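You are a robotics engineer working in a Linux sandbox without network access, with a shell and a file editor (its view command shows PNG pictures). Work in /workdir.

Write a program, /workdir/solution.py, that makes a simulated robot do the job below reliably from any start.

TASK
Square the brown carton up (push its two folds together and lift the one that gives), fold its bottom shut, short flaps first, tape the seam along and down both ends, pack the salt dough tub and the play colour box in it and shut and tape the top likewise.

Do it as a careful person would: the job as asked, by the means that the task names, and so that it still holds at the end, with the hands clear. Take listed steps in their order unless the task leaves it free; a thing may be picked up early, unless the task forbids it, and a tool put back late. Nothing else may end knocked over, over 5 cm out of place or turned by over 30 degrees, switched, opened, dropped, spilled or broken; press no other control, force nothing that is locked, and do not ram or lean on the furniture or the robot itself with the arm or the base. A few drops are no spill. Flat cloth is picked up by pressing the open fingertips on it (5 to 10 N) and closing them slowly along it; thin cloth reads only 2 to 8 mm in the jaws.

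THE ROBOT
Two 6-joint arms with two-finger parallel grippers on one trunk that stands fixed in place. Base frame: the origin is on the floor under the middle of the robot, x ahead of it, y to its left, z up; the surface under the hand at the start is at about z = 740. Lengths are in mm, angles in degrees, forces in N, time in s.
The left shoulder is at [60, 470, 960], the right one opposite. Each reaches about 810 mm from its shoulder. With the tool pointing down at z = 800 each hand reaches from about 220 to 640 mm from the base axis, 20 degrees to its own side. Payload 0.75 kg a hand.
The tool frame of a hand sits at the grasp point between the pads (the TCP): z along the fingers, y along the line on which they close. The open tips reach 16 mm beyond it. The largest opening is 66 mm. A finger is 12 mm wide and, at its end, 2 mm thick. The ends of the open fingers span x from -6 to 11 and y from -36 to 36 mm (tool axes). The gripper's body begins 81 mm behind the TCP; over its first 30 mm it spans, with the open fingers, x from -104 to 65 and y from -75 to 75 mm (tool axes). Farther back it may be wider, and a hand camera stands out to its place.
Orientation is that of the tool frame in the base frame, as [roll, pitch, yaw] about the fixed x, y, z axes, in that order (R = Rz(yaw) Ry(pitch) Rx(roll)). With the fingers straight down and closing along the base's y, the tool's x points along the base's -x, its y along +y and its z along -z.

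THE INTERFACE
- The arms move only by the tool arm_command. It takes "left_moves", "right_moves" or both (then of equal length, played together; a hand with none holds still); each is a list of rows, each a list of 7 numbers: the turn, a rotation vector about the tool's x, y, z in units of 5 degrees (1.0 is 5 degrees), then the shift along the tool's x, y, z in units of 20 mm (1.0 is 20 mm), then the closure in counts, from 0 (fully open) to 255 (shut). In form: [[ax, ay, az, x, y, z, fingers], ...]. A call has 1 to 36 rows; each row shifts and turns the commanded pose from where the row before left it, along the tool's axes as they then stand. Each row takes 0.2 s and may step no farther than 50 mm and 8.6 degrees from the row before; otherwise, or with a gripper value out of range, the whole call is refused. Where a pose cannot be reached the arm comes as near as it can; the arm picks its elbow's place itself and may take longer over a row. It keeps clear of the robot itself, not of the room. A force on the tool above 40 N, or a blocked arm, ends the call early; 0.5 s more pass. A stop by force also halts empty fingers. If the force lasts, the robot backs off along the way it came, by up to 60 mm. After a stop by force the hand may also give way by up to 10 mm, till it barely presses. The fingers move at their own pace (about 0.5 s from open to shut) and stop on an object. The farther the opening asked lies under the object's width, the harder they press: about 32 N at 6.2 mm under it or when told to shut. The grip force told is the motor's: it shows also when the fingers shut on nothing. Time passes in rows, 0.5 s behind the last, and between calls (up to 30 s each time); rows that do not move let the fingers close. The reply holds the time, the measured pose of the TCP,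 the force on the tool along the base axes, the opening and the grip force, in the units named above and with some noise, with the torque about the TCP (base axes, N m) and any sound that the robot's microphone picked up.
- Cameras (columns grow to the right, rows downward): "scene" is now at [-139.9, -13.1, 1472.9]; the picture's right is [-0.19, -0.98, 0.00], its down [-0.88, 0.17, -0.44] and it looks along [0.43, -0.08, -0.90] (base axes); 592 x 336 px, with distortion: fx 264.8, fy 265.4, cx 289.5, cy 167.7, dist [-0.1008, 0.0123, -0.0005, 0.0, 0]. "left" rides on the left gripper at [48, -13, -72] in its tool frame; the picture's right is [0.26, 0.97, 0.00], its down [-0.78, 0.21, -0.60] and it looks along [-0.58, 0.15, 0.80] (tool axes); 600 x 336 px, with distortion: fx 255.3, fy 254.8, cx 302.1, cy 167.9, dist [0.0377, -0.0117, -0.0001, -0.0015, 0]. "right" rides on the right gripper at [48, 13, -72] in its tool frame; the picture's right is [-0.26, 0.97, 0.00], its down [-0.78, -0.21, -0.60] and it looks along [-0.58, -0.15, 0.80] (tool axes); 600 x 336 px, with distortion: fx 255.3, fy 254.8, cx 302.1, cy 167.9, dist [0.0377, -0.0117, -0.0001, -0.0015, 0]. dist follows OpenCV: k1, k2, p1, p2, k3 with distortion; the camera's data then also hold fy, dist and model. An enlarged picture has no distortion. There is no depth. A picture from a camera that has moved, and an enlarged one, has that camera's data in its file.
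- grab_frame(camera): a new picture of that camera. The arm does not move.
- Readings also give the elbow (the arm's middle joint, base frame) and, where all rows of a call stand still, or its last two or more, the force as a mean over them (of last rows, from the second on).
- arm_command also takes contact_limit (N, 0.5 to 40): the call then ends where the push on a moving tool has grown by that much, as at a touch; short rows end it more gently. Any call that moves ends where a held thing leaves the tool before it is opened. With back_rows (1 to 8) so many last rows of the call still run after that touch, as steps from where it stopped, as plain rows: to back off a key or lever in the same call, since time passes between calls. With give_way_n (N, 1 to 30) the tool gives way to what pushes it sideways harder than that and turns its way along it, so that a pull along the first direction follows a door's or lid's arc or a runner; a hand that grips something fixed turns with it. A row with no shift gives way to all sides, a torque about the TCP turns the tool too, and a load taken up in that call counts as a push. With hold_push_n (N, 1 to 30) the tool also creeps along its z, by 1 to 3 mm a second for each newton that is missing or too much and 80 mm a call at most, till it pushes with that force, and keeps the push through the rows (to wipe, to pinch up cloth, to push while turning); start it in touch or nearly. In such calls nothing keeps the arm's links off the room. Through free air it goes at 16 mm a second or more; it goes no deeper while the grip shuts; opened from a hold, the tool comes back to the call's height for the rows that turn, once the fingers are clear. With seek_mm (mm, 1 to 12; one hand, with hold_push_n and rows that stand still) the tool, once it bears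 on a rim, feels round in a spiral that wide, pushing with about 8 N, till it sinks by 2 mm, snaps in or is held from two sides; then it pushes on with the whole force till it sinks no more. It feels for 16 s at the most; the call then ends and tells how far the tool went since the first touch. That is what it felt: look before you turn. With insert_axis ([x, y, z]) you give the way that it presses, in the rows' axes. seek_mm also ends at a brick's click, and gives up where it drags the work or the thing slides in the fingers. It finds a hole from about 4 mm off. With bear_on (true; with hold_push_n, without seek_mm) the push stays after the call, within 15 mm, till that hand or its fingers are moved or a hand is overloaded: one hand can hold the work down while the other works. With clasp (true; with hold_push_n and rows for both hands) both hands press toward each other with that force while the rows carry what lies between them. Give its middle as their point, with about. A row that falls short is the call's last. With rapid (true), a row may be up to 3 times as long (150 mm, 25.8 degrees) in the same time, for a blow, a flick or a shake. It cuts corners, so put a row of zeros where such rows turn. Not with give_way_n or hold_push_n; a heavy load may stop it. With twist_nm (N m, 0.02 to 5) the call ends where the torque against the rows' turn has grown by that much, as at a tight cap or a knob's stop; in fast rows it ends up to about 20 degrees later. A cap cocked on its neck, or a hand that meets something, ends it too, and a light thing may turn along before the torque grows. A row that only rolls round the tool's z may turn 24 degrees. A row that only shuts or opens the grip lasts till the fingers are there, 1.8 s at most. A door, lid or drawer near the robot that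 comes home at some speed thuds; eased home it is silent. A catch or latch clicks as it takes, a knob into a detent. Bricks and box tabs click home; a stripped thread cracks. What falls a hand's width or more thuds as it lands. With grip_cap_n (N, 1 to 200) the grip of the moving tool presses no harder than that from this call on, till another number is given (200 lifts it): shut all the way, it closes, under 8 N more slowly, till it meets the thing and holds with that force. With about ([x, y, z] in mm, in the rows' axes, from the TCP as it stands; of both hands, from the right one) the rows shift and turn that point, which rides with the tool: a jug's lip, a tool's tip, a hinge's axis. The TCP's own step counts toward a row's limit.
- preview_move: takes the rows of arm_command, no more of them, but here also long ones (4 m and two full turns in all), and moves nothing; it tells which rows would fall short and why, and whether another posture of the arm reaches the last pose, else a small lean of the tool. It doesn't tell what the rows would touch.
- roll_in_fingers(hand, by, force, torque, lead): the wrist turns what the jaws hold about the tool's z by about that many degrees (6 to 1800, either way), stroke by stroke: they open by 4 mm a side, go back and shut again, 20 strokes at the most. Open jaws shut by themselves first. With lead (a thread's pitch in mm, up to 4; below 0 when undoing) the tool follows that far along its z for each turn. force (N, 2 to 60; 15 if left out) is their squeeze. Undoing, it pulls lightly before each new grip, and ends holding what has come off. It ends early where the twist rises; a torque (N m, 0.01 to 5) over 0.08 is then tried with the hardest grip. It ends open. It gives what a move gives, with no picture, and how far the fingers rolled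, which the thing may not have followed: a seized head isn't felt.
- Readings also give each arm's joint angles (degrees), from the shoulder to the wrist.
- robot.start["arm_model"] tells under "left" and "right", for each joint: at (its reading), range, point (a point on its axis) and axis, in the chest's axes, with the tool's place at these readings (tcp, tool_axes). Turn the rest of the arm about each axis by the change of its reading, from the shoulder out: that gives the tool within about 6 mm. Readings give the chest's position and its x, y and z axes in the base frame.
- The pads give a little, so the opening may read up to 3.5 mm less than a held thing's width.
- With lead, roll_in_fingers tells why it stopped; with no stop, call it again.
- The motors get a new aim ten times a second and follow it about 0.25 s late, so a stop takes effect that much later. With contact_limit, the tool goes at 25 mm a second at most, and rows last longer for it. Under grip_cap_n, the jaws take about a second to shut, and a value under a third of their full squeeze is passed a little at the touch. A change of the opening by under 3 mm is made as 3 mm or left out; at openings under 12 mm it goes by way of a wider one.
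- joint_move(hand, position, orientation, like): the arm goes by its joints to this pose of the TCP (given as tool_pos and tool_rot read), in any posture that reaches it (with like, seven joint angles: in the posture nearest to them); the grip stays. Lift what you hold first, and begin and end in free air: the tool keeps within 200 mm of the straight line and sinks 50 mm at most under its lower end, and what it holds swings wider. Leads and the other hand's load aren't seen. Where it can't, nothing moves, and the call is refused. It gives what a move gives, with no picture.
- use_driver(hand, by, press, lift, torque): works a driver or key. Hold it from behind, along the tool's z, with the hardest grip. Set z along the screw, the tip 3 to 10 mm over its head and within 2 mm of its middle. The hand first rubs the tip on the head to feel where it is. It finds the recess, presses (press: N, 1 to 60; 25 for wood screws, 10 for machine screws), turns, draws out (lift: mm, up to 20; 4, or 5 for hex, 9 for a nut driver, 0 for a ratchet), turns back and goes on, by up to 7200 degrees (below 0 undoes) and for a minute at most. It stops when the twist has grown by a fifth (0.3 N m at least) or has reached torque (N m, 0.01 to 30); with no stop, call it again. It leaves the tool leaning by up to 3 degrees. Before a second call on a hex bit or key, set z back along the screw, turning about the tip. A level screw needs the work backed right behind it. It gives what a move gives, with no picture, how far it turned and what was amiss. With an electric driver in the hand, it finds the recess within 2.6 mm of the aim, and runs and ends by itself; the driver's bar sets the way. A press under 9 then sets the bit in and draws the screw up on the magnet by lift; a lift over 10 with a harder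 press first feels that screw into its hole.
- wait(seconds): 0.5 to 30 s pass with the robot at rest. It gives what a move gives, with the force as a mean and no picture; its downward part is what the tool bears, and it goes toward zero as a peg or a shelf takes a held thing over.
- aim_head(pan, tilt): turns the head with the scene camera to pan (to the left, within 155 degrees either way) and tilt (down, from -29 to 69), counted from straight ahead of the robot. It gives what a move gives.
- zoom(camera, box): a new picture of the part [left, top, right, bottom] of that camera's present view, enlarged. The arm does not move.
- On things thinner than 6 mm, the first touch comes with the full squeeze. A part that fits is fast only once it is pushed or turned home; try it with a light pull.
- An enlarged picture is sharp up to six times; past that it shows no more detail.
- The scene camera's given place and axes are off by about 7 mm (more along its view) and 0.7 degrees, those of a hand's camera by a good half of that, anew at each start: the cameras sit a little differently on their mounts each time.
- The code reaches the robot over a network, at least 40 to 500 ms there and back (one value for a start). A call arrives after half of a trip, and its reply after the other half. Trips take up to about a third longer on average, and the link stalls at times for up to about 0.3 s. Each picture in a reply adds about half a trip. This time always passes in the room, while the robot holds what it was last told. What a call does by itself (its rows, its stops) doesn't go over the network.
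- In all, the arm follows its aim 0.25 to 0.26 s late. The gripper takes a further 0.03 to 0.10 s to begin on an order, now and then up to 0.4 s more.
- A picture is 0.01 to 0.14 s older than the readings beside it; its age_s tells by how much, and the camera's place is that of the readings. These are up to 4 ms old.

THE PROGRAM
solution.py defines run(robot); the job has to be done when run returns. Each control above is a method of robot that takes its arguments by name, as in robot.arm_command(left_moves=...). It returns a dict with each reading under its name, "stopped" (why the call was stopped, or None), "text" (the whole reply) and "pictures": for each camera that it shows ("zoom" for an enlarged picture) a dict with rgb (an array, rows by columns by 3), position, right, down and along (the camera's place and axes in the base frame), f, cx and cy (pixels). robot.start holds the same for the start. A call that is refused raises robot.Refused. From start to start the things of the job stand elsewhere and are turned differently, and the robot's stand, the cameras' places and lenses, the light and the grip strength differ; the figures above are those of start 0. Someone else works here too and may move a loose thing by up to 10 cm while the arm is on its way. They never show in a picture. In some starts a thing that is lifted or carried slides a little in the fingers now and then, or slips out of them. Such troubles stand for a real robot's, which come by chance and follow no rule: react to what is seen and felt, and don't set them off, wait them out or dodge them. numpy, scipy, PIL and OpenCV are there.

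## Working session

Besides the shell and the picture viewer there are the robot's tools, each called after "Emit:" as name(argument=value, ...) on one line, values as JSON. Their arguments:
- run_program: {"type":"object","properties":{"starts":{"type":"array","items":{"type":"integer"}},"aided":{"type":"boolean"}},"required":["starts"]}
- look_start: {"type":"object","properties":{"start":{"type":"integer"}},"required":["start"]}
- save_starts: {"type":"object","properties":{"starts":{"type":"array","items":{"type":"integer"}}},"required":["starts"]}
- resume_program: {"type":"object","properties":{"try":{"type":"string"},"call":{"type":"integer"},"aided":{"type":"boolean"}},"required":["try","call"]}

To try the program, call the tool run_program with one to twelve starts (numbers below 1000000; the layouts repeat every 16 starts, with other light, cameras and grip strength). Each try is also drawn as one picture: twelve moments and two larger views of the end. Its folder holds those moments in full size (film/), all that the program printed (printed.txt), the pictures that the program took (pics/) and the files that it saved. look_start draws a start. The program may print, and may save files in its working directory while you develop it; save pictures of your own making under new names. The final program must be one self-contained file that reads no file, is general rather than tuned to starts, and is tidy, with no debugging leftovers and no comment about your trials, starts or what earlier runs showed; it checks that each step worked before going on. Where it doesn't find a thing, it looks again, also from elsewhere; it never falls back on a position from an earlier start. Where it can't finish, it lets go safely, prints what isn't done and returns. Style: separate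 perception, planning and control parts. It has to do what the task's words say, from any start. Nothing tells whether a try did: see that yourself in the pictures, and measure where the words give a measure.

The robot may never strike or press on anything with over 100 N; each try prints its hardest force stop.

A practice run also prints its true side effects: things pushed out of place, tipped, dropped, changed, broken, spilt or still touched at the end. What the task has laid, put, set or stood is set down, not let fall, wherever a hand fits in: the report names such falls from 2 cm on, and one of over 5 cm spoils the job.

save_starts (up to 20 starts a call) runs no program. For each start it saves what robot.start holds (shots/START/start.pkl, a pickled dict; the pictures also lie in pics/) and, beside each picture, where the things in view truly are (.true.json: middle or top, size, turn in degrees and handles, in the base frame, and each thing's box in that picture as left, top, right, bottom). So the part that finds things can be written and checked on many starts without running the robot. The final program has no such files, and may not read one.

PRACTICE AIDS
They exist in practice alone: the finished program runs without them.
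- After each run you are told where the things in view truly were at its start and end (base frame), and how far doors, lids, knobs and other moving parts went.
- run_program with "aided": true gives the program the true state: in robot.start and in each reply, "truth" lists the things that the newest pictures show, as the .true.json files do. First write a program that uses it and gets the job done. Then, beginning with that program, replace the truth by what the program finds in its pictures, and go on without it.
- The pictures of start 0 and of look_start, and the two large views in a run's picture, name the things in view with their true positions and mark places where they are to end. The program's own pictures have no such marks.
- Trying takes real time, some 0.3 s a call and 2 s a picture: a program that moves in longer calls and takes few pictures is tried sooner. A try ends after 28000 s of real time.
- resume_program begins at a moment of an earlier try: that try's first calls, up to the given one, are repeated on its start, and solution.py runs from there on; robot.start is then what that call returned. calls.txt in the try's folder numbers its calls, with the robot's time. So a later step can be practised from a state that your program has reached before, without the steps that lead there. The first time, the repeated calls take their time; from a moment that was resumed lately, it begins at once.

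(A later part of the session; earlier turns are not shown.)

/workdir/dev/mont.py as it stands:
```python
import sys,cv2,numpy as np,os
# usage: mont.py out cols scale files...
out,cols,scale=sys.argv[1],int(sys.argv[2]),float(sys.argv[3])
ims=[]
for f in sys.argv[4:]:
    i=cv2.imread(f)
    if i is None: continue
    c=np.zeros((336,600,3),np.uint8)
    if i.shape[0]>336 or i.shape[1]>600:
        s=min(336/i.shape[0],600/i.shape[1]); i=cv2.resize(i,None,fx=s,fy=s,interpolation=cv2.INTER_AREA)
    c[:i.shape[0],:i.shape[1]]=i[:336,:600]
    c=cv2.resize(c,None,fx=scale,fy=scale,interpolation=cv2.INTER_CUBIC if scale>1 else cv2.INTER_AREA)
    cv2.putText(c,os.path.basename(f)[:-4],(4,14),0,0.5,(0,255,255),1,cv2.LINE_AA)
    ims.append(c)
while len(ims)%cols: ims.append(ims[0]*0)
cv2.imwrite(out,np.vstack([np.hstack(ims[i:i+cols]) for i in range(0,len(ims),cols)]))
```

```bash
cd /workdir; cat dev/dbg2.py dev/hooks.py; cat dev/ed.py dev/off2.py
```

```text
# ---- debugging layer (development only)
import pickle as _pk, base64 as _b64, zlib as _zl, time as _time, traceback as _tb, sys as _sys
np.set_printoptions(precision=1,suppress=True,linewidth=200)
LOG=open('log.txt','w'); TRUTH={}; D=dict(calls=0,clock=0,n=0,job=None)
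def log(*a): print(*a,file=LOG,flush=True)
_call=Rig.call
def _logged(self,name,**kw):
    D['calls']+=1
    r=_call(self,name,**kw); D['clock']=r.get('clock',D['clock'])
    for t in r.get('truth') or []: TRUTH[t['name']]=t
    tch=r.get('stopped') and "row's line" in r['stopped'] and any(_sys._getframe(k).f_code.co_name=='touch' for k in range(2,7))
    notes=[l[:130] for l in r['text'].split('\n') if l and not l.startswith(('left_','right_','clock','chest','head','right joints','left joints','stops so far')) and name not in('zoom','grab_frame') and not tch]
    if notes: log('   !',D['calls'],_where(),*notes)
    return r
Rig.call=_logged
def _where():
    f=_sys._getframe(1)
    while f and not(isinstance(f.f_locals.get('self'),Job) and not f.f_code.co_name.startswith(('_','<'))): f=f.f_back
    return f and f'{f.f_code.co_name}:{f.f_lineno}'
def show(arm,tag='',F=None,t=TIP):
    F=F or Pose()
    log(f"{D['calls']} {tag} {arm.hand[0]}",F.inverse()(arm.point(t)),'err',F.R.T@(arm.point(t)-arm.aim(t)),'F',F.R.T@arm.force,'op',arm.opening)
def carton(tag=''):
    c=TRUTH.get('brown carton')
    log('   T',tag,c and (c['centre'],c['yaw'],c['tilt']),' '.join(''.join(w[0] for w in n.split()[2:])+'=%.0f'%t['now'] for n,t in sorted(TRUTH.items()) if 'now' in t and 'carton' in n and abs(t['now'])>.6 and 'back wall' not in n and 'right wall' not in n))
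def draw(v,solids,img=None,col=(0,255,0)):
    img=v.rgb[:,:,::-1].copy() if img is None else img
    for s in solids: cv2.polylines(img,[cv2.convexHull((np.clip(v.project(s),-3e3,3e3)*16).round().astype(np.int32))],True,col,1,cv2.LINE_AA,4)
    return img
def keep(name,img):
    cv2.imwrite(f"{D['calls']:04d}_{name}.png",img)
def peek(name,P,r=170):
    """a debugging picture round a point"""
    v=D['job'].eyes.zoom([block(np.array(P)-r*.7,np.array(P)+r*.7)],0); keep(name,v.rgb[:,:,::-1]); carton(name); return v
def wrap_fn(name,after):
    f=globals()[name]
    def g(*a,**k):
        r=f(*a,**k); after(r,*a,**k); return r
    globals()[name]=g
def _located(r,thing,view,table,near=None):
    if r[0] is None: return log('   locate',thing.name,'none')
    if near is None and view.pose.p[2]>1400: return
    t=TRUTH.get('red tape gun' if thing is GUN else thing.name); e=''
    if t: e=vec(*(r[0].p[:2]-t['centre'][:2]),wrap(heading(r[0])-t['yaw']-90*(thing is FLAT_CARTON),thing.symmetry or 1e-3))
    log(f"   {D['calls']} see {thing.name.split()[-1]} {'S' if view.pose.p[2]>1400 else 'H'}",vec(*r[0].p[:2],heading(r[0])),'' if r[1] else 'NO','err',e)
    keep(thing.name.split()[-1],draw(view,placed(r[0],thing.marks)))
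wrap_fn('locate',_located)
def _pack(o,memo):
    if isinstance(o,Thing): return ('@thing',[k for k,v in globals().items() if v is o][0])
    if type(o).__name__ in globals() and type(o) is globals()[type(o).__name__] and hasattr(o,'__dict__') and type(o).__module__==Job.__module__:
        if id(o) in memo: return ('@ref',id(o))
        memo.add(id(o)); return ('@obj',type(o).__name__,id(o),{k:_pack(v,memo) for k,v in o.__dict__.items() if k not in('robot','reply','readings')})
    if isinstance(o,dict): return ('@dict',[(_pack(k,memo),_pack(v,memo)) for k,v in o.items()])
    if isinstance(o,(list,tuple)): return ('@seq',isinstance(o,list),[_pack(v,memo) for v in o])
    return ('@raw',o)
def _unpack(p,memo):
    if p[0]=='@thing': return globals()[p[1]]
    if p[0]=='@ref': return memo[p[1]]
    if p[0]=='@obj':
        o=memo[p[2]]=object.__new__(globals()[p[1]])
        for k,v in p[3].items(): setattr(o,k,_unpack(v,memo))
        return o
    if p[0]=='@dict': return {_unpack(k,memo):_unpack(v,memo) for k,v in p[1]}
    if p[0]=='@seq': r=[_unpack(v,memo) for v in p[2]]; return r if p[1] else tuple(r)
    return p[1]
def checkpoint(name,index):
    D['job'].rig.call('wait',seconds=.5); D['job'].stamp=D['clock']
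    open(f'ck_{name}.txt','w').write(f"{D['calls']} "+_b64.b64encode(_zl.compress(_pk.dumps((_pack(D['job'],set()),index,D['calls'],TRUTH)))).decode())
    log(f"== ck {name} call {D['calls']} t={D['clock']:.0f}")
def run(robot):
    index=0
    if STATE:
        S=[_pk.loads(_zl.decompress(_b64.b64decode(s))) for s in STATE]
        p,index,D['calls'],T=min(S,key=lambda s:abs(s[0][3].get('stamp',(0,0))[1]-robot.start.get('clock',0))); TRUTH.update(T)
        job=_unpack(p,{}); job.rig.robot=robot; job.rig.reply=job.rig.readings=robot.start
    else: job=Job(robot)
    D['job']=job
    for t in robot.start.get('truth') or []: TRUTH[t['name']]=t
    try:
        if 'experiment' in globals(): experiment(job)
        else:
            for i,(name,step) in list(enumerate(job.steps()))[index:UNTIL]:
                step(); checkpoint(str(i+1),i+1)
        log('DONE',D['clock'])
    except Exception as e:
        log('CRASH',repr(e)[:300],[(f.name,f.lineno) for f in _tb.extract_tb(e.__traceback__) if f.filename.endswith('solution.py')][1:])
        try: keep('crash',job.eyes.view('scene').rgb[:,:,::-1]); carton('crash')
        except Exception: pass

_fit=Eyes.fit
def _fit2(self,shape,starts,steps,*a,**k):
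    z=self.zoom; got=[]
    self.zoom=lambda *aa:(got.append(z(*aa)),got[-1])[1]
    try: r=_fit(self,shape,starts,steps,*a,**k)
    finally: del self.zoom
    name=_sys._getframe(1).f_code.co_name
    _pk.dump(_pack((got[0],self.tints,self.backdrop,dict(TRUTH),r),set()),open(f"{D['calls']:04d}_{name}.pkl",'wb'))
    keep(name,draw(got[0],[] if r is None else shape(*r))); log(f"   {D['calls']} fit {name}",r,truebox()); carton()
    return r
Eyes.fit=_fit2
def truebox():
    if 'brown carton' not in TRUTH: return ''
    t=TRUTH['brown carton']
    if t['tilt']<45: return 'true',vec(*t['centre'][:2],wrap(t['yaw']+90,180))
    B=true_box(); return 'true',vec(*B.p,heading(B))
def true_box():
    T=lambda n:np.array(TRUTH['brown carton '+n]['centre'] if n else TRUTH['brown carton']['centre'])
    yaw=TRUTH['brown carton']['yaw']; a=vec(cosd(yaw),sind(yaw),0); a*=np.sign(a[1])
    b=np.cross(Z,a); f=T('')
    ins=np.array([t['centre'] for n,t in TRUTH.items() if n.endswith(' wall')]).mean(0); side=np.sign((ins-f)@b)
    return Pose(f+side*b*71.75,np.column_stack([a,b,Z]))
TRACE=set(); FRAME=[None]
_play=Rig.play
def _play2(self,moments,**k):
    r=_play(self,moments,**k); w=_where()
    if w and w.split(':')[0] in TRACE:
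        F=FRAME[0] or Pose(); s=f"{D['calls']} :{w.split(':')[1]}"
        for a in moments[0]: s+=f" {a.hand[0].upper()}{F.inverse()(a.point()).round().astype(int)} e{(F.R.T@(a.point()-a.aim(TIP))).round().astype(int)} F{(F.R.T@a.force).round().astype(int)}"
        if 'truth' in self.reply: s+=' '+brief()
        log(' '.join(s.split()).replace('[ ','['))
    return r
Rig.play=_play2
def brief():
    b=truebox(); return (str(b[1].round().astype(int)) if b else '')+' '+' '.join(''.join(w[0] for w in n.split()[2:])+'=%.0f'%t['now'] for n,t in sorted(TRUTH.items()) if 'now' in t and 'carton' in n and abs(t['now'])>2.5 and 'back wall' not in n and 'right wall' not in n)+(' tilt%d'%TRUTH['brown carton']['tilt'] if TRUTH['brown carton']['tilt'] not in(0,90) else '')
def true_gun(arm):
    g=TRUTH['red tape gun']; c=np.array(g['centre']); h=np.array(g['handles'][0])
    best=None
    for s in (1,-1):
        y=arm.pose.R[:,1]*s; x=unit(c-h); x=unit(x-y*(x@y)); R0=np.column_stack([x,y,np.cross(x,y)])
        def res(w):
            R=turn(w)@R0
            return np.r_[R@vec(-93,-18,0)-(h-c),np.degrees(np.arccos(np.clip(R[2,2],-1,1)))-g['tilt'],(R[:,1]-y)*3]
        r=least_squares(res,np.zeros(3)+.01)
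        if best is None or r.cost<best[0]: best=(r.cost,turn(r.x)@R0)
    return Pose(c,best[1])
def holdstr(H):
    z=H.R[:,2]; return f"tip{H(TIP).round()} beta {np.degrees(np.arctan2(z[0],-z[2])):.0f} play {np.degrees(np.arcsin(H.R[0,1])):.0f} twist {np.degrees(np.arcsin(H.R[2,1])):.0f}"
def gunlog(tag=''):
    arm=D['job'].right; G=true_gun(arm); log('   G',tag,holdstr(G.inverse()*arm.pose),'op',arm.opening,'q',arm.q.round()); return G
def dump(name,v):
    _pk.dump(_pack((v,D['job'].eyes.tints,D['job'].right.pose,dict(TRUTH),None),set()),open(f"{D['calls']:04d}_{name}.pkl",'wb'))
def _hg(r,view,table,tool,hold):
    keep('held',draw(view,placed(tool*(r or hold).inverse(),GUN_RED+GUN_ROLL+GUN_TAPE))); log('   held',r and holdstr(r))
    if 'red tape gun' in TRUTH: gunlog('true')
wrap_fn('held_gun',_hg)
ROLLPICS=[None]
_roll=Job.roll
def _roll2(self,a,z,l,fa=0,fd=0,**k):
    r=_roll(self,a,z,l,fa,fd,**k); R=self.right; F=self.felt(R); heard='heard' in self.rig.reply['text'] and self.rig.reply['text'].split('heard')[1][2:6]
    if ROLLPICS[0] is not None:
        s=f"{D['calls']} aim{vec(a,z,l,fa,fd).round()} est{F.inverse()((R.pose*self.hold.inverse())(ROLLER)).round()} F{(F.R.T@R.force).round()} {heard or ''}"
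        lvl=ROLLPICS[0](a,z,l)
        if lvl:
            if lvl>1: v=self.eyes.zoom([block(F(min(max(a,-70),70),0,50)-60,F(min(max(a,-70),70),0,50)+60)],0); keep('r',v.rgb[:,:,::-1])
            v=self.eyes.view('scene')
            if 'red tape gun' in TRUTH:
                G=true_gun(R); B=true_box(); s+=f" | true{B.inverse()(G(ROLLER)).round()} lean {np.degrees(np.arcsin(-G.R[:,0]@B.R[:,0])):.0f} side {np.degrees(np.arcsin(-G.R[:,0]@B.R[:,1])):.0f} box{(F.inverse()*B).p.round()} {heading(B):.0f}"
        log(' '.join(s.split()).replace('[ ','[').replace('.]',']').replace('. ',' '))
    return r
Job.roll=_roll2
def sub(f,a,b,n=1):
    f='/workdir/'+f; s=open(f).read(); assert s.count(a)>=1,(f,a); open(f,'w').write(s.replace(a,b) if n==0 else s.replace(a,b,n))
def between(f,a,b,new):
    """replace from the first a up to (not including) the next b"""
    f='/workdir/'+f; s=open(f).read(); i=s.index(a); j=len(s) if b is None else s.index(b,i+len(a)); open(f,'w').write(s[:i]+new+s[j:])
import pickle,glob,sys
exec(open('/workdir/dev/offline.py').read())
s=open('/workdir/dev/dbg2.py').read(); exec(s[s.index('def _unpack'):s.index('def checkpoint')])
s=open('/workdir/dev/hooks.py').read(); exec(s[s.index('def truebox'):s.index('TRACE=')])
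def dump(f):
    global TRUTH
    v,tn,back,TRUTH,r=_unpack(pickle.load(open(f,'rb')),{}); return v,tn,back,r
def grey(w): return np.dstack([(w*127+127).astype(np.uint8)]*3)
```

```bash
cd /workdir; cat src/e_sight.py
```

```text
# ======================================================================== perception: colours and outlines

PALETTE = {'table': (0, 0), 'grey': (0.13, -0.08), 'card': (0.36, -0.47), 'roll': (0.56, -0.92),
           'yellow': (0.22, -0.98), 'red': (1.2, -0.25), 'purple': (0.52, 0.57), 'blue': (-0.63, 0.55)}
ZONES = {'left': block((220, -100, TABLE), (700, 480, TABLE)), 'middle': block((180, -440, TABLE), (740, 220, TABLE)),
         'right': block((220, -760, TABLE), (720, -180, TABLE))}
BEHIND = block((480, -340, TABLE), (800, 120, TABLE + 60))


def tint(rgb):
    """Red and blue against green, and brightness, all as logarithms."""
    light = np.log(np.asarray(rgb, np.float32) + 4)
    return np.stack([light[..., 0] - light[..., 1], light[..., 2] - light[..., 1], light.max(-1)], -1)


def tints(view, table):
    """The tint of each pixel against that of the table."""
    return tint(cv2.GaussianBlur(view.rgb.astype(np.float32), (0, 0), 0.9)) - table


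def table_tint(views):
    """The tint of the table top, which is the bluest of what fills much of it."""
    grid = np.stack(np.meshgrid(np.arange(290, 500, 6), np.arange(-450, 450, 6), TABLE), -1).reshape(-1, 3)
    samples = []
    for view in views:
        pixels = view.project(grid).round().astype(int)
        pixels = pixels[(pixels >= 0).all(1) & (pixels < view.size).all(1)]
        samples.append(tint(cv2.blur(view.rgb, (3, 3))[pixels[:, 1], pixels[:, 0]]))
    samples = np.vstack(samples)
    samples = samples[samples[:, 2] > np.percentile(samples[:, 2], 90) - 0.45]
    blueness = samples[:, 1] - samples[:, 0]
    return np.median(samples[blueness > np.percentile(blueness, 85) - 0.1], axis=0)


class Evidence:
    """For each pixel of a view, how far it speaks for (1) or against (-1) a thing of some colours being there."""

    def __init__(self, view, table, colours, neutral=()):
        seen = tints(view, table)
        distance = {name: np.hypot(seen[..., 0] - u, seen[..., 1] - v) for name, (u, v) in PALETTE.items()}
        nearest = lambda names: np.min([distance[name] for name in names], axis=0)
        own, other = nearest(colours), nearest([name for name in PALETTE if name not in colours])
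        self.view, self.weights = view, np.clip(2 * (other - own) / (other + own), -1, 1)
        self.weights[(seen[..., 2] < -0.55) & (nearest(('grey', 'table')) < np.minimum(own, 0.25))] = 0
        if neutral:
            self.weights[nearest(neutral) <= np.minimum(own, other)] = 0

    def outline(self, solids):
        """The weights round the solids' outline, and a mask of the outline within them."""
        corners = [self.view.project(solid) for solid in solids]
        low = np.clip(np.floor(np.vstack(corners).min(0)), 0, self.view.size - 1).astype(int)
        high = np.clip(np.ceil(np.vstack(corners).max(0)), 0, self.view.size - 1).astype(int) + 1
        window = self.weights[low[1]:high[1], low[0]:high[0]]
        mask = np.zeros(window.shape, np.uint8)
        for points in corners:
            hull = cv2.convexHull(np.clip((points - low) * 16, -1e5, 1e5).round().astype(np.int32))
            cv2.fillConvexPoly(mask, hull, 1, cv2.LINE_8, 4)
        return window, mask.view(bool)

    def score(self, solids):
        window, mask = self.outline(solids)
        return float(window[mask].sum())

    def share(self, solids):
        """The shares of the solids' outline that speak for and against them."""
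        window, mask = self.outline(solids)
        inside = window[mask] if mask.any() else np.zeros(1)
        return float((inside > 0.2).mean()), float((inside < -0.2).mean())

    def fill_print(self, size, near=None):
        """Take no notice of specks of other colours, up to this size in mm."""
        point = self.view.at_height(self.view.size / 2, TABLE)[0] if near is None else near
        distance = (point - self.view.pose.p) @ self.view.pose.R[:, 2]
        width = 2 * int(size * self.view.focal[0] / np.clip(distance, 90, 1000) / 2) + 3
        self.weights = cv2.morphologyEx(self.weights, cv2.MORPH_CLOSE,
                                        cv2.getStructuringElement(cv2.MORPH_ELLIPSE, (width, width)))

    def overrule(self, solids, weight):
        window, mask = self.outline(solids)
        window[mask] = weight

    def discount(self, backdrop):
        """Take no notice of the colour where an earlier view from the same place showed it already."""
        mapping = backdrop.view.matrix() @ backdrop.view.pose.R.T @ self.view.pose.R @ np.linalg.inv(self.view.matrix())
        before = cv2.warpPerspective(cv2.dilate(backdrop.weights, np.ones((3, 3))), mapping, self.weights.shape[::-1],
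                                     flags=cv2.WARP_INVERSE_MAP | cv2.INTER_LINEAR, borderValue=-1)
        self.weights[(before > -0.2) & (self.weights > 0)] = 0

    def blobs(self, z, least_area):
        """Where the patches of the colour lie, if they are at height z and as large as that (in mm2)."""
        count, _, stats, centres = cv2.connectedComponentsWithStats((self.weights > 0.3).astype(np.uint8))
        places = self.view.at_height(centres[1:], z) if count > 1 else np.zeros((0, 3))
        areas = stats[1:, cv2.CC_STAT_AREA] * (np.linalg.norm(places - self.view.pose.p, axis=1) / self.view.focal[0]) ** 2
        return places[areas > least_area]


def best_fit(score, starts, steps, rounds=2):
    """The values near the best of the starts that score the highest."""
    values, steps = np.array(max(starts, key=score), float), np.asarray(steps, float)
    for size in 0.4 ** np.arange(rounds):
        simplex = np.vstack([np.zeros(len(steps)), np.eye(len(steps))]) * size
        values = values + steps * minimize(
            lambda change: -score(values + steps * change), simplex[0], method='Nelder-Mead',
            options=dict(initial_simplex=simplex - size / 3, xatol=0.02, fatol=1e9, adaptive=len(steps) > 3)).x
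    return values


def locate(thing, view, table, near=None):
    """The likeliest place of a thing on the table in one view, and whether it truly shows there."""
    evidence = Evidence(view, table, thing.colours)
    if thing.printed:
        evidence.fill_print(22, near and near(0, 0, BOX_SIZE[2]))
    count = 3 if thing.symmetry else 2
    marks = lambda values: placed(upright(*values), thing.marks)
    if near is None:
        starts = [(*(place - about_z(yaw) @ thing.anchor)[:2], yaw)[:count]
                  for place in evidence.blobs(TABLE + thing.anchor[2], 800) if 150 < place[0] < 750
                  for yaw in (np.arange(-0.5, 0.5, 1 / 24) * thing.symmetry if thing.symmetry else [0])]
    else:
        starts = [(*near.p[:2], heading(near))[:count]]
    if not starts:
        return None, False
    values = best_fit(lambda values: evidence.score(marks(values)), starts, [12, 12, 8][:count], rounds=3)
    shown, against = evidence.share(marks(values))
    return upright(*values), shown > 0.45 and against < 0.22


def held_gun(view, table, tool, hold):
    """The tool's pose in the frame of the gun that it holds, starting from a guess; None if no gun shows there."""
    red, whole = Evidence(view, table, ['red']), Evidence(view, table, ['red', 'roll', 'card'])
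    changed = lambda values: hold.turned(values[0] * Y, GUN_HANDLE) + values[1] * X
    parts = lambda values, solids: placed(tool * changed(values).inverse(), solids)
    score = lambda values: red.score(parts(values, GUN_RED)) + whole.score(parts(values, GUN_RED + GUN_ROLL + GUN_TAPE))
    values = best_fit(score, list(product(range(-20, 21, 5), range(-45, 16, 10))), (6, 10), 3)
    shown, against = whole.share(parts(values, GUN_ROLL + GUN_TAPE))
    return changed(values) if shown > 0.6 and against < 0.15 else None


class TableMap:
    """Where things other than the job's own stand on the table, where its near edge is and where the leaflets begin."""

    CELL, CORNER, SHAPE = 4.0, vec(100, -760), (175, 350)

    def __init__(self, views, table, own_solids):
        grid = np.moveaxis(np.indices(self.SHAPE), 0, -1) * self.CELL + self.CORNER
        taken = np.ones(self.SHAPE, np.uint8)
        for view in views:
            seen = tints(view, table)
            own = np.zeros(seen.shape[:2], np.uint8)
            for solid in own_solids:
                cv2.fillConvexPoly(own, cv2.convexHull(view.project(solid).round().astype(np.int32)), 1)
            bare = (np.hypot(seen[..., 0], seen[..., 1]) < 0.075) & (seen[..., 2] > -0.85)
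            bare |= cv2.dilate(own, np.ones((13, 13), np.uint8)) > 0
            pixels = view.project(np.dstack([grid, np.full(self.SHAPE, TABLE)])).round().astype(int)
            shown = (pixels >= 0).all(-1) & (pixels < view.size).all(-1)
            taken[shown] = ~bare[pixels[shown, 1], pixels[shown, 0]]
        taken = cv2.morphologyEx(taken, cv2.MORPH_OPEN, np.ones((3, 3), np.uint8))
        x, y = grid[:, 0, 0], grid[0, :, 1]
        self.edge = float(np.percentile(x[np.argmin(taken[:, abs(y) < 300], axis=0)], 70))
        taken[x < self.edge + 16] = 0
        boards = cv2.morphologyEx(cv2.morphologyEx(taken, cv2.MORPH_CLOSE, np.ones((5, 5), np.uint8)), cv2.MORPH_OPEN,
                                  np.ones((20, 40), np.uint8)) * (x[:, None] > 440)
        self.taken, self.back_line = taken, np.where(boards.any(0), x[np.argmax(boards, axis=0)], x[-1])

    def cells(self, points):
        index = np.round((np.asarray(points)[..., :2] - self.CORNER) / self.CELL).astype(int)
        return np.clip(index, 0, np.array(self.SHAPE) - 1)

    def back(self, low, high):
        """The nearest x at which a leaflet begins between two values of y."""
        first, last = self.cells([(0, low), (0, high)])[:, 1]
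        return float(self.back_line[first:last + 1].min())


# ======================================================================== perception: looking

class Eyes:
    """Takes pictures and finds the job's things in them."""

    def __init__(self, rig):
        self.rig, self.calibration, self.tints = rig, Calibration(), {}
        self.overview = self.backdrop = None

    def shot(self, camera, box=None):
        """The camera's name, its picture as the robot tells it, and the told joint angles of its arm."""
        if box is None:
            picture = self.rig.call('grab_frame', camera=camera)['pictures'][camera]
        else:
            picture = self.rig.call('zoom', camera=camera, box=[int(v) for v in box])['pictures']['zoom']
        arm = self.rig.arms.get(camera)
        return camera, View(picture), arm and arm.measured_joints() - arm.zero

    def corrected(self, shot):
        camera, view, q = shot
        view = copy(view)
        view.pose = self.calibration.camera(camera, view.pose, q)
        return view

    def calibrate(self, shots):
        """Learn the joints' zeros, the cameras' places and the colour of the light. False if too little was seen."""
        sightings = self.calibration.fit(shots)
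        for camera in ('scene', *HANDS):
            chosen = [i for i, shot in enumerate(shots) if shot[0] == camera]
            if sightings[chosen].sum() < 100:
                return False
            self.tints[camera] = table_tint([self.corrected(shots[i]) for i in chosen])
        self.overview = self.view('scene')
        return True

    def view(self, camera):
        return self.corrected(self.shot(camera))

    def zoom(self, solids, margin=12):
        """An enlarged view from the head that takes in these solids."""
        pixels, size = self.overview.project(np.vstack(solids)), self.overview.size
        scale = np.clip(((np.ptp(pixels, axis=0) + 2 * margin) / size).max(), 1 / 6, 1)
        low = np.clip((pixels.min(0) + pixels.max(0) - size * scale) / 2, 0, size * (1 - scale))
        return self.corrected(self.shot('scene', [*low, *(low + size * scale)]))

    def find(self, thing, camera='scene', near=None):
        """Where a thing stands on the table; None if this camera does not show it."""
        table = self.tints[camera]
        if camera != 'scene':
            place, shows = locate(thing, self.view(camera), table, near)
            return place if shows else None
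        for zone in [None] * (near is not None) + sorted(ZONES, key=lambda name: name != thing.zone):
            place = locate(thing, self.zoom([ZONES[zone]], 0), table)[0] if zone else near
            if place is not None:
                place, shows = locate(thing, self.zoom(placed(place, thing.body)), table, place)
                if shows:
                    return place
        return None

    def fit(self, shape, starts, steps, colours=('card',), neutral=()):
        """The values of a shape that fit the head's view the best; None if the shape does not show."""
        view = self.zoom([solid for start in starts for solid in shape(*start)], 22)
        evidence = Evidence(view, self.tints['scene'], colours, neutral)
        evidence.discount(self.backdrop)
        values = best_fit(lambda values: evidence.score(shape(*values)), starts, steps, rounds=3)
        shown, against = evidence.share(shape(*values))
        return values if shown > 0.45 and against < 0.12 else None

    def tube(self, near):
        """The place of the lying carton and the angle that its walls are raised by."""
        shape = lambda x, y, yaw, angle: placed(upright(x, y, yaw), lying_tube(np.clip(angle, 0, 135)))
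        starts = [(near.p[0], near.p[1] + dy, heading(near), angle) for dy in range(-60, 61, 20) for angle in range(2, 120, 11)]
        values = self.fit(shape, starts, (12, 12, 6, 10))
        return (None, None) if values is None else (upright(*values[:3]), np.clip(values[3], 0, 135))

    def carton(self, near, upper, lower):
        """The place of the standing carton's middle, with its upper and lower flaps at these angles."""
        place = lambda x, y, yaw: upright(x, y, yaw, TABLE + (LID if lower == SHUT_END else RIM))
        starts = [(near.p[0] + dx, near.p[1] + dy, heading(near) + yaw, 0)
                  for dx, dy, yaw in product((-25, 0, 25), (-25, 0, 25), (-15, 0, 15))]
        values = self.fit(lambda x, y, yaw, skew: placed(place(x, y, yaw), carton_parts(upper, lower, np.clip(skew, -9, 9))),
                          starts, (12, 12, 6, 4))
        return None if values is None else place(*values[:3])

    def gun_hold(self, tool, guess):
        """The pose of the tool in the frame of the gun that hangs from it."""
        return held_gun(self.zoom(placed(tool * guess.inverse(), GUN_RED + GUN_TAPE), 22), self.tints['scene'], tool, guess)

    def note_backdrop(self, table_map):
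        """Remember where the leaflets behind the work are printed in the carton's colour."""
        self.backdrop = Evidence(self.zoom([BEHIND], 0), self.tints['scene'], ['card'])
        self.backdrop.overrule([block((0, -900, TABLE), (table_map.back(-250, 0) + 4, 900, TABLE))], -1)

    def table_map(self, places):
        own = [solid for thing, place in places.items() for solid in placed(place, thing.body)]
        views = [self.view('scene')] + [self.zoom([ZONES[zone]], 0) for zone in ('middle', 'left')]
        return TableMap(views, self.tints['scene'], own)
```

```bash
cd /workdir; ls runs/099_start0 runs/098_start0 | head -80; sed -n '260,266p;315,345p' runs/099_start0/calls.txt | cut -c1-160; echo; sed -n '315,335p' runs/098_start0/calls.txt | cut -c1-160; cat /tmp/x.py; cat runs/099_start0/log.txt | head -20
```

```text
runs/098_start0:
0307_r.png
0310_r.png
0321_held.png
0331_gun.png
0332_r.png
0336_r.png
calls.txt
ck_8.txt
ck_t.txt
film
film.png
log.txt
pics
printed.txt
solution.py

runs/099_start0:
0334_carton.pkl
0334_carton.png
0344_f.png
0348_f.png
0352_f.png
0356_f.png
0360_f.png
0364_f.png
0368_f.png
0372_f.png
0380_carton.pkl
0380_carton.png
calls.txt
ck_9.txt
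film
film.png
hand.pkl
log.txt
pics
printed.txt
solution.py
260 444.0 s arm_command
261 444.3 s zoom
262 446.0 s wait
263 449.5 s arm_command
264 452.4 s arm_command
265 453.6 s arm_command
266 454.6 s arm_command
315 530.0 s grab_frame
316 532.5 s arm_command
317 533.7 s arm_command
318 538.0 s arm_command
319 539.3 s wait
320 546.3 s arm_command
321 546.6 s zoom
322 551.6 s arm_command
323 555.3 s arm_command
324 556.6 s arm_command
325 560.8 s arm_command
326 562.5 s arm_command
327 563.8 s arm_command
328 565.5 s arm_command
329 566.9 s arm_command
330 574.0 s arm_command
331 574.4 s zoom
332 575.0 s zoom
333 576.6 s wait
334 577.0 s zoom
335 583.6 s arm_command
336 585.5 s arm_command
337 586.8 s arm_command
338 587.9 s arm_command
339 589.0 s arm_command
340 590.3 s arm_command
341 591.8 s arm_command
342 592.9 s arm_command
343 594.0 s arm_command
344 594.4 s zoom
345 595.9 s arm_command

315 530.1 s grab_frame
316 532.6 s arm_command
317 533.8 s arm_command
318 538.1 s arm_command
319 539.4 s wait
320 546.4 s arm_command
321 546.8 s zoom
322 551.7 s arm_command
323 555.4 s arm_command
324 556.8 s arm_command
325 560.9 s arm_command
326 562.6 s arm_command
327 563.9 s arm_command
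328 565.6 s arm_command
329 567.0 s arm_command
330 574.1 s arm_command
331 574.5 s zoom
332 575.1 s zoom
333 576.7 s wait
334 582.7 s arm_command
335 584.5 s arm_command
def experiment(job):
    rig,R,L=job.rig,job.right,job.left
    job.carton=job.eyes.carton(job.carton,SHUT_END,OPEN_END)
    ca=Job.clasp_at; n=[0]
    def ca2(self,middle,tilt,roll=0,force=0,out=0,**k):
        r=ca(self,middle,tilt,roll,force,out,**k); n[0]+=1
        s=f"{D['calls']} t{tilt:.0f} r{roll} f{force:.0f}"
        for a in (L,R): s+=f" e{(middle.R.T@(a.point()-a.aim(TIP))).round().astype(int)} F{(middle.R.T@a.force).round().astype(int)}"
        if force>8 and n[0]%3==2:
            v=self.eyes.zoom([block(middle.p-130,middle.p+130)],0); keep('f',v.rgb[:,:,::-1])
            w=[np.array(TRUTH['brown carton '+x+' wall']['centre']) for x in('left','right')]; s+=f" walls {middle.inverse()(w[0]).round()} {middle.inverse()(w[1]).round()}"
        log(' '.join(s.split()).replace('[ ','[')); return r
    Job.clasp_at=ca2
    job.flip()
    checkpoint('9',9)
    rig.swing(R,posture('right',ASIDE))
    out=[]; L.closure=closure(50); rig.grip(L,L.closure)
    for yaw,tilt,lean in [(y,0,0) for y in (-150,-120,-90,-60,-30,0,30,60)]+[(y,t,0) for y in (-120,-90,-45,0) for t in (45,80)]+[(0,-35,0),(-45,-35,0)]+[(y,0,l) for y in (0,-90) for l in (35,-35)]:
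        Rr=stance(yaw,tilt)@turn((lean,0,0)); P=Pose(vec(330,200,1090)+Rr[:,2]*80,Rr)
        try: rig.swing(L,P)
        except Exception as e: continue
        out.append((job.eyes.zoom([block(vec(330,200,1090)-85,vec(330,200,1090)+85)],0),L.pose))
    _pk.dump(_pack(out,set()),open('hand.pkl','wb')); log(len(out))
   334 fit carton [ 352.  -113.8  138.7    2.8] ('true', array([ 355.8, -111.4,  859. ,  136. ]))
   T  ([306.0, -163.0, 859.0], -44.0, 90) bbf=53 btf=1 fbf=52 ftf=1 lbf=88 lw=88 rbf=90 rtf=1
336 t32 r0 f0 e[-13 9 35] F[4 -2 3] e[-19 -3 29] F[-2 -2 3]
337 t32 r0 f0 e[-16 11 44] F[8 -4 3] e[-21 -2 27] F[-2 -2 2]
341 t32 r0 f2 e[-1 1 -5] F[11 -5 2] e[3 -3 -1] F[-7 -12 -2]
342 t32 r0 f5 e[-1 0 -4] F[15 -5 2] e[2 -2 -2] F[-9 -9 -3]
343 t32 r0 f9 e[-2 -1 -4] F[15 -3 1] e[2 0 -3] F[-12 -8 -4] walls [96. 2. 28.] [-107. -6. 28.]
345 t32 r0 f9 e[-2 0 -3] F[9 1 -6] e[2 -2 -4] F[-8 2 -5]
346 t32 r0 f9 e[-1 0 -6] F[-4 4 -3] e[3 -1 -4] F[-9 -11 -2]
347 t32 r0 f9 e[-2 3 -3] F[-3 0 -3] e[2 1 -5] F[-6 -10 -3] walls [99. 12. 8.] [-105. 6. 8.]
349 t32 r0 f9 e[-6 7 -1] F[12 5 1] e[-1 0 -5] F[-4 -9 -3]
350 t32 r0 f9 e[-11 9 -2] F[11 7 2] e[-6 -2 -8] F[-1 -9 -2]
351 t46 r0 f9 e[-9 9 -3] F[-1 -8 -4] e[-6 -5 -7] F[-4 -1 4] walls [95. -10. -3.] [-109. -14. -3.]
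353 t61 r0 f9 e[-10 9 -3] F[4 -1 4] e[-8 -11 -8] F[-6 -1 3]
354 t76 r0 f9 e[-8 7 -3] F[6 -1 3] e[-10 -17 -9] F[-11 5 4]
355 t90 r0 f9 e[-8 5 -4] F[6 -1 2] e[-12 -21 -13] F[-11 5 3] walls [94. -13. -13.] [-109. -20. -21.]
357 t90 r20 f9 e[-7 3 -4] F[12 7 3] e[-12 -21 -12] F[-10 5 3]
358 t90 r40 f9 e[-7 0 -2] F[10 2 2] e[-12 -21 -12] F[-12 5 5]
359 t90 r60 f9 e[-7 1 -2] F[10 5 2] e[-11 -20 -12] F[-9 6 4] walls [94. -2. -16.] [-109. -15. -9.]
361 t90 r80 f9 e[-7 1 0] F[12 5 4] e[-11 -21 -12] F[-9 3 4]
```

```bash
cd /workdir; ls runs/099_start0/film runs/099_start0/pics | head -40; cat runs/099_start0/printed.txt | head; python3 dev/mont.py view/m.png 3 0.6 runs/098_start0/0332_r.png runs/098_start0/0336_r.png runs/099_start0/0334_carton.png runs/099_start0/film/*0[0-2]*.png; cat runs/098_start0/log.txt | tail -50 | cut -c1-170
```

```text
runs/099_start0/film:
00_444s.png
01_469s.png
02_494s.png
03_494s.png
04_521s.png
05_552s.png
06_584s.png
07_615s.png
08_649s.png
09_649s.png
10_684s.png
11_711s.png

runs/099_start0/pics:
386_zoom.json
386_zoom.png
397_zoom.json
397_zoom.png
401_zoom.json
401_zoom.png
405_zoom.json
405_zoom.png
409_zoom.json
409_zoom.png
414_zoom.json
414_zoom.png
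418_zoom.json
418_zoom.png
422_zoom.json
422_zoom.png
426_zoom.json
426_zoom.png
434_zoom.json
434_zoom.png
440_zoom.json
440_zoom.png
442_zoom.json
442_zoom.png
444_zoom.json
263 aim[-190 70 0 0 0] est[-191 1 73] F[4 7 -8]
264 aim[-130 -5 -18 0 0] est[-129 0 -4] F[-0 -1 0]
268 aim[-116 -5 -18 6 0] est[-117 -0 -5] F[-11 -8 -2]
269 aim[-116 -5 -18 11 0] est[-110 -0 -5] F[-11 -5 -5]
   ! 270 roll:1530 heard: rip
270 aim[-116 30 -18 11 0] est[-109 2 27] F[-5 -1 -10] rip
   ! 271 roll:1530 heard: rip
271 aim[-116 41 -18 11 0] est[-109 1 38] F[-7 -0 -10] rip
272 aim[-116 45 -18 11 0] est[-108 1 43] F[-5 -1 -11]
273 aim[-116 49 -18 11 0] est[-108 -1 49] F[-5 0 -10]
   ! 274 roll:1530 heard: rip
274 aim[-116 53 -18 11 0] est[-103 -3 57] F[-4 1 -8] rip
275 aim[-108 63 -14 7 0] est[-88 -0 64] F[-6 -8 -2]
276 aim[-96 67 -8 2 0] est[-89 0 67] F[-6 -9 1] | true[-93 1 69] lean -7 side -2 box[-5 -7 -0] 136
278 aim[-94 61 -3 3 4] est[-83 1 60] F[-5 -7 2] | true[-85 1 62] lean -3 side -1 box[-5 -7 -0] 136
   ! 280 roll:1530 heard: rip
280 aim[-90 61 8 3 11] est[-80 2 59] F[-2 -6 6] rip | true[-79 2 62] lean 8 side -1 box[-5 -7 -0] 136
   ! 282 roll:1530 heard: rip
282 aim[-60 59 8 3 11] est[-56 0 59] F[-3 -7 7] rip
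   ! 283 roll:1530 heard: rip
283 aim[-30 59 8 3 11] est[-26 3 59] F[-3 0 2] rip
   ! 286 roll:1530 heard: rip, rip
286 aim[0 59 20 3 11] est[2 2 59] F[-3 4 1] rip,
   ! 287 roll:1530 heard: rip
287 aim[30 59 32 3 11] est[31 1 58] F[-5 5 -1] rip
   ! 288 roll:1530 heard: rip, rip
288 aim[60 58 44 3 11] est[60 2 57] F[-7 6 0] rip,
   ! 289 roll:1530 heard: rip, rip
289 aim[88 57 56 3 11] est[87 3 55] F[-10 6 0] rip,
296 aim[102 55 58 2 10] est[98 4 55] F[-10 8 -0] | true[97 9 60] lean 61 side 4 box[-4 -4 -0] 135
298 aim[118 55 60 2 0] est[123 3 51] F[-13 9 -6] | true[126 12 51] lean 59 side 3 box[-4 -4 -0] 135
300 aim[120 33 60 0 0] est[122 3 30] F[2 -1 0] | true[125 11 31] lean 59 side 3 box[-4 -4 -0] 135
302 aim[112 31 60 -4 0] est[111 0 27] F[17 -9 -5] | true[115 7 25] lean 58 side 2 box[-4 -4 -0] 135
   ! 304 roll:1530 heard: rip
304 aim[106 29 60 -7 2] est[106 2 22] F[18 -8 -4] rip | true[115 7 13] lean 55 side 2 box[-4 -4 -0] 135
   ! 306 roll:1530 heard: rip
306 aim[106 5 60 -7 2] est[105 2 -4] F[6 -0 0] rip | true[116 7 -12] lean 55 side 2 box[-5 -3 -0] 135
309 aim[124 5 58 0 0] est[125 4 1] F[-13 8 -4] | true[136 9 -7] lean 53 side 3 box[-5 -3 -0] 135
312 aim[150 20 48 0 0] est[150 3 16] F[3 1 -9] | true[165 10 9] lean 43 side 3 box[-5 -3 -0] 135
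   ! 314 roll:1530 heard: snap
314 aim[160 90 30 0 0] est[161 2 87] F[2 -1 -7] snap | true[175 11 85] lean 26 side 2 box[-5 -3 -0] 135
== ck t call 319 t=539
   held tip[-50. -18.   0.] beta 51 play -0 twist -0
   G true tip[-41. -23.   6.] beta 49 play 2 twist -1 op 21.7 q [  8.  -3.  94.   1.  89. -41.]
   331 see gun S [ 432.  -436.    -5.2]  err [-7.  -1.  -1.2]
   T r ([299.0, -167.0, 859.0], -44.0, 90) bbf=90 btf=1 fbf=90 ftf=1 lbf=90 lw=88 rbf=90
== ck 8 call 333 t=577
DONE 584.5
```

View /workdir/view/m.png

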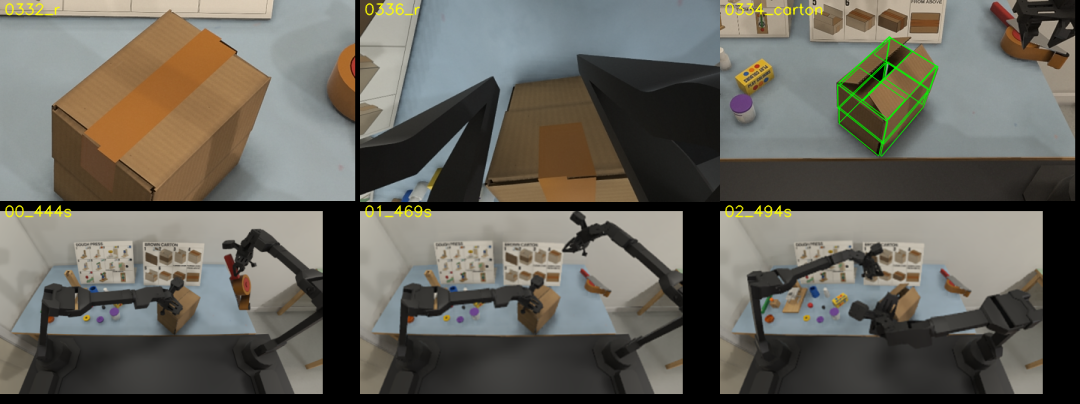

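```bash
cd /workdir; python3 dev/mont.py view/m.png 4 0.6 runs/099_start0/film/0[0-7]*.png runs/098_start0/film/0[0-7]*.png; cat runs/099_start0/printed.txt | head; head -5 runs/099_start0/calls.txt; sed -n '245,275p' runs/099_start0/calls.txt | tr '\n' ';'; echo;  sed -n '245,275p' runs/098_start0/calls.txt | tr '\n' ';'; echo; sed -n '245,275p' runs/094_start0/calls.txt | tr '\n' ';'
```

```text
1 2.4 s joint_move
2 5.0 s joint_move
3 6.5 s aim_head
4 6.9 s zoom
5 7.5 s zoom
245 411.8 s arm_command;246 412.2 s zoom;247 413.9 s wait;248 414.4 s zoom;249 421.7 s arm_command;250 423.2 s arm_command;251 424.8 s arm_command;252 425.9 s arm_command;253 427.2 s arm_command;254 428.3 s arm_command;255 432.2 s arm_command;256 433.3 s arm_command;257 434.4 s arm_command;258 435.9 s arm_command;259 439.3 s arm_command;260 444.0 s arm_command;261 444.3 s zoom;262 446.0 s wait;263 449.5 s arm_command;264 452.4 s arm_command;265 453.6 s arm_command;266 454.6 s arm_command;267 455.7 s arm_command;268 457.1 s arm_command;269 458.4 s arm_command;270 460.5 s arm_command;271 461.8 s arm_command;272 462.9 s arm_command;273 464.0 s arm_command;274 465.1 s arm_command;275 467.0 s arm_command;
245 411.8 s arm_command;246 412.2 s zoom;247 413.9 s wait;248 414.4 s zoom;249 421.7 s arm_command;250 423.2 s arm_command;251 424.8 s arm_command;252 425.9 s arm_command;253 427.2 s arm_command;254 428.3 s arm_command;255 432.2 s arm_command;256 433.3 s arm_command;257 434.4 s arm_command;258 435.9 s arm_command;259 439.3 s arm_command;260 444.0 s arm_command;261 444.3 s zoom;262 446.0 s wait;263 449.5 s arm_command;264 452.6 s arm_command;265 453.7 s arm_command;266 454.7 s arm_command;267 455.8 s arm_command;268 457.3 s arm_command;269 458.5 s arm_command;270 460.6 s arm_command;271 461.9 s arm_command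;272 463.0 s arm_command;273 464.1 s arm_command;274 465.2 s arm_command;275 467.1 s arm_command;
245 411.8 s arm_command;246 412.2 s zoom;247 413.9 s wait;248 414.4 s zoom;249 421.7 s arm_command;250 423.2 s arm_command;251 424.8 s arm_command;252 425.9 s arm_command;253 427.2 s arm_command;254 428.3 s arm_command;255 432.2 s arm_command;256 433.3 s arm_command;257 434.4 s arm_command;258 435.9 s arm_command;259 439.3 s arm_command;260 444.0 s arm_command;261 444.3 s zoom;262 446.0 s wait;263 449.7 s arm_command;264 452.4 s arm_command;265 453.4 s arm_command;266 454.9 s arm_command;267 455.3 s zoom;268 455.9 s grab_frame;269 457.2 s arm_command;270 457.6 s zoom;271 458.2 s grab_frame;272 459.9 s arm_command;273 461.4 s arm_command;274 462.8 s arm_command;275 463.2 s zoom;
```

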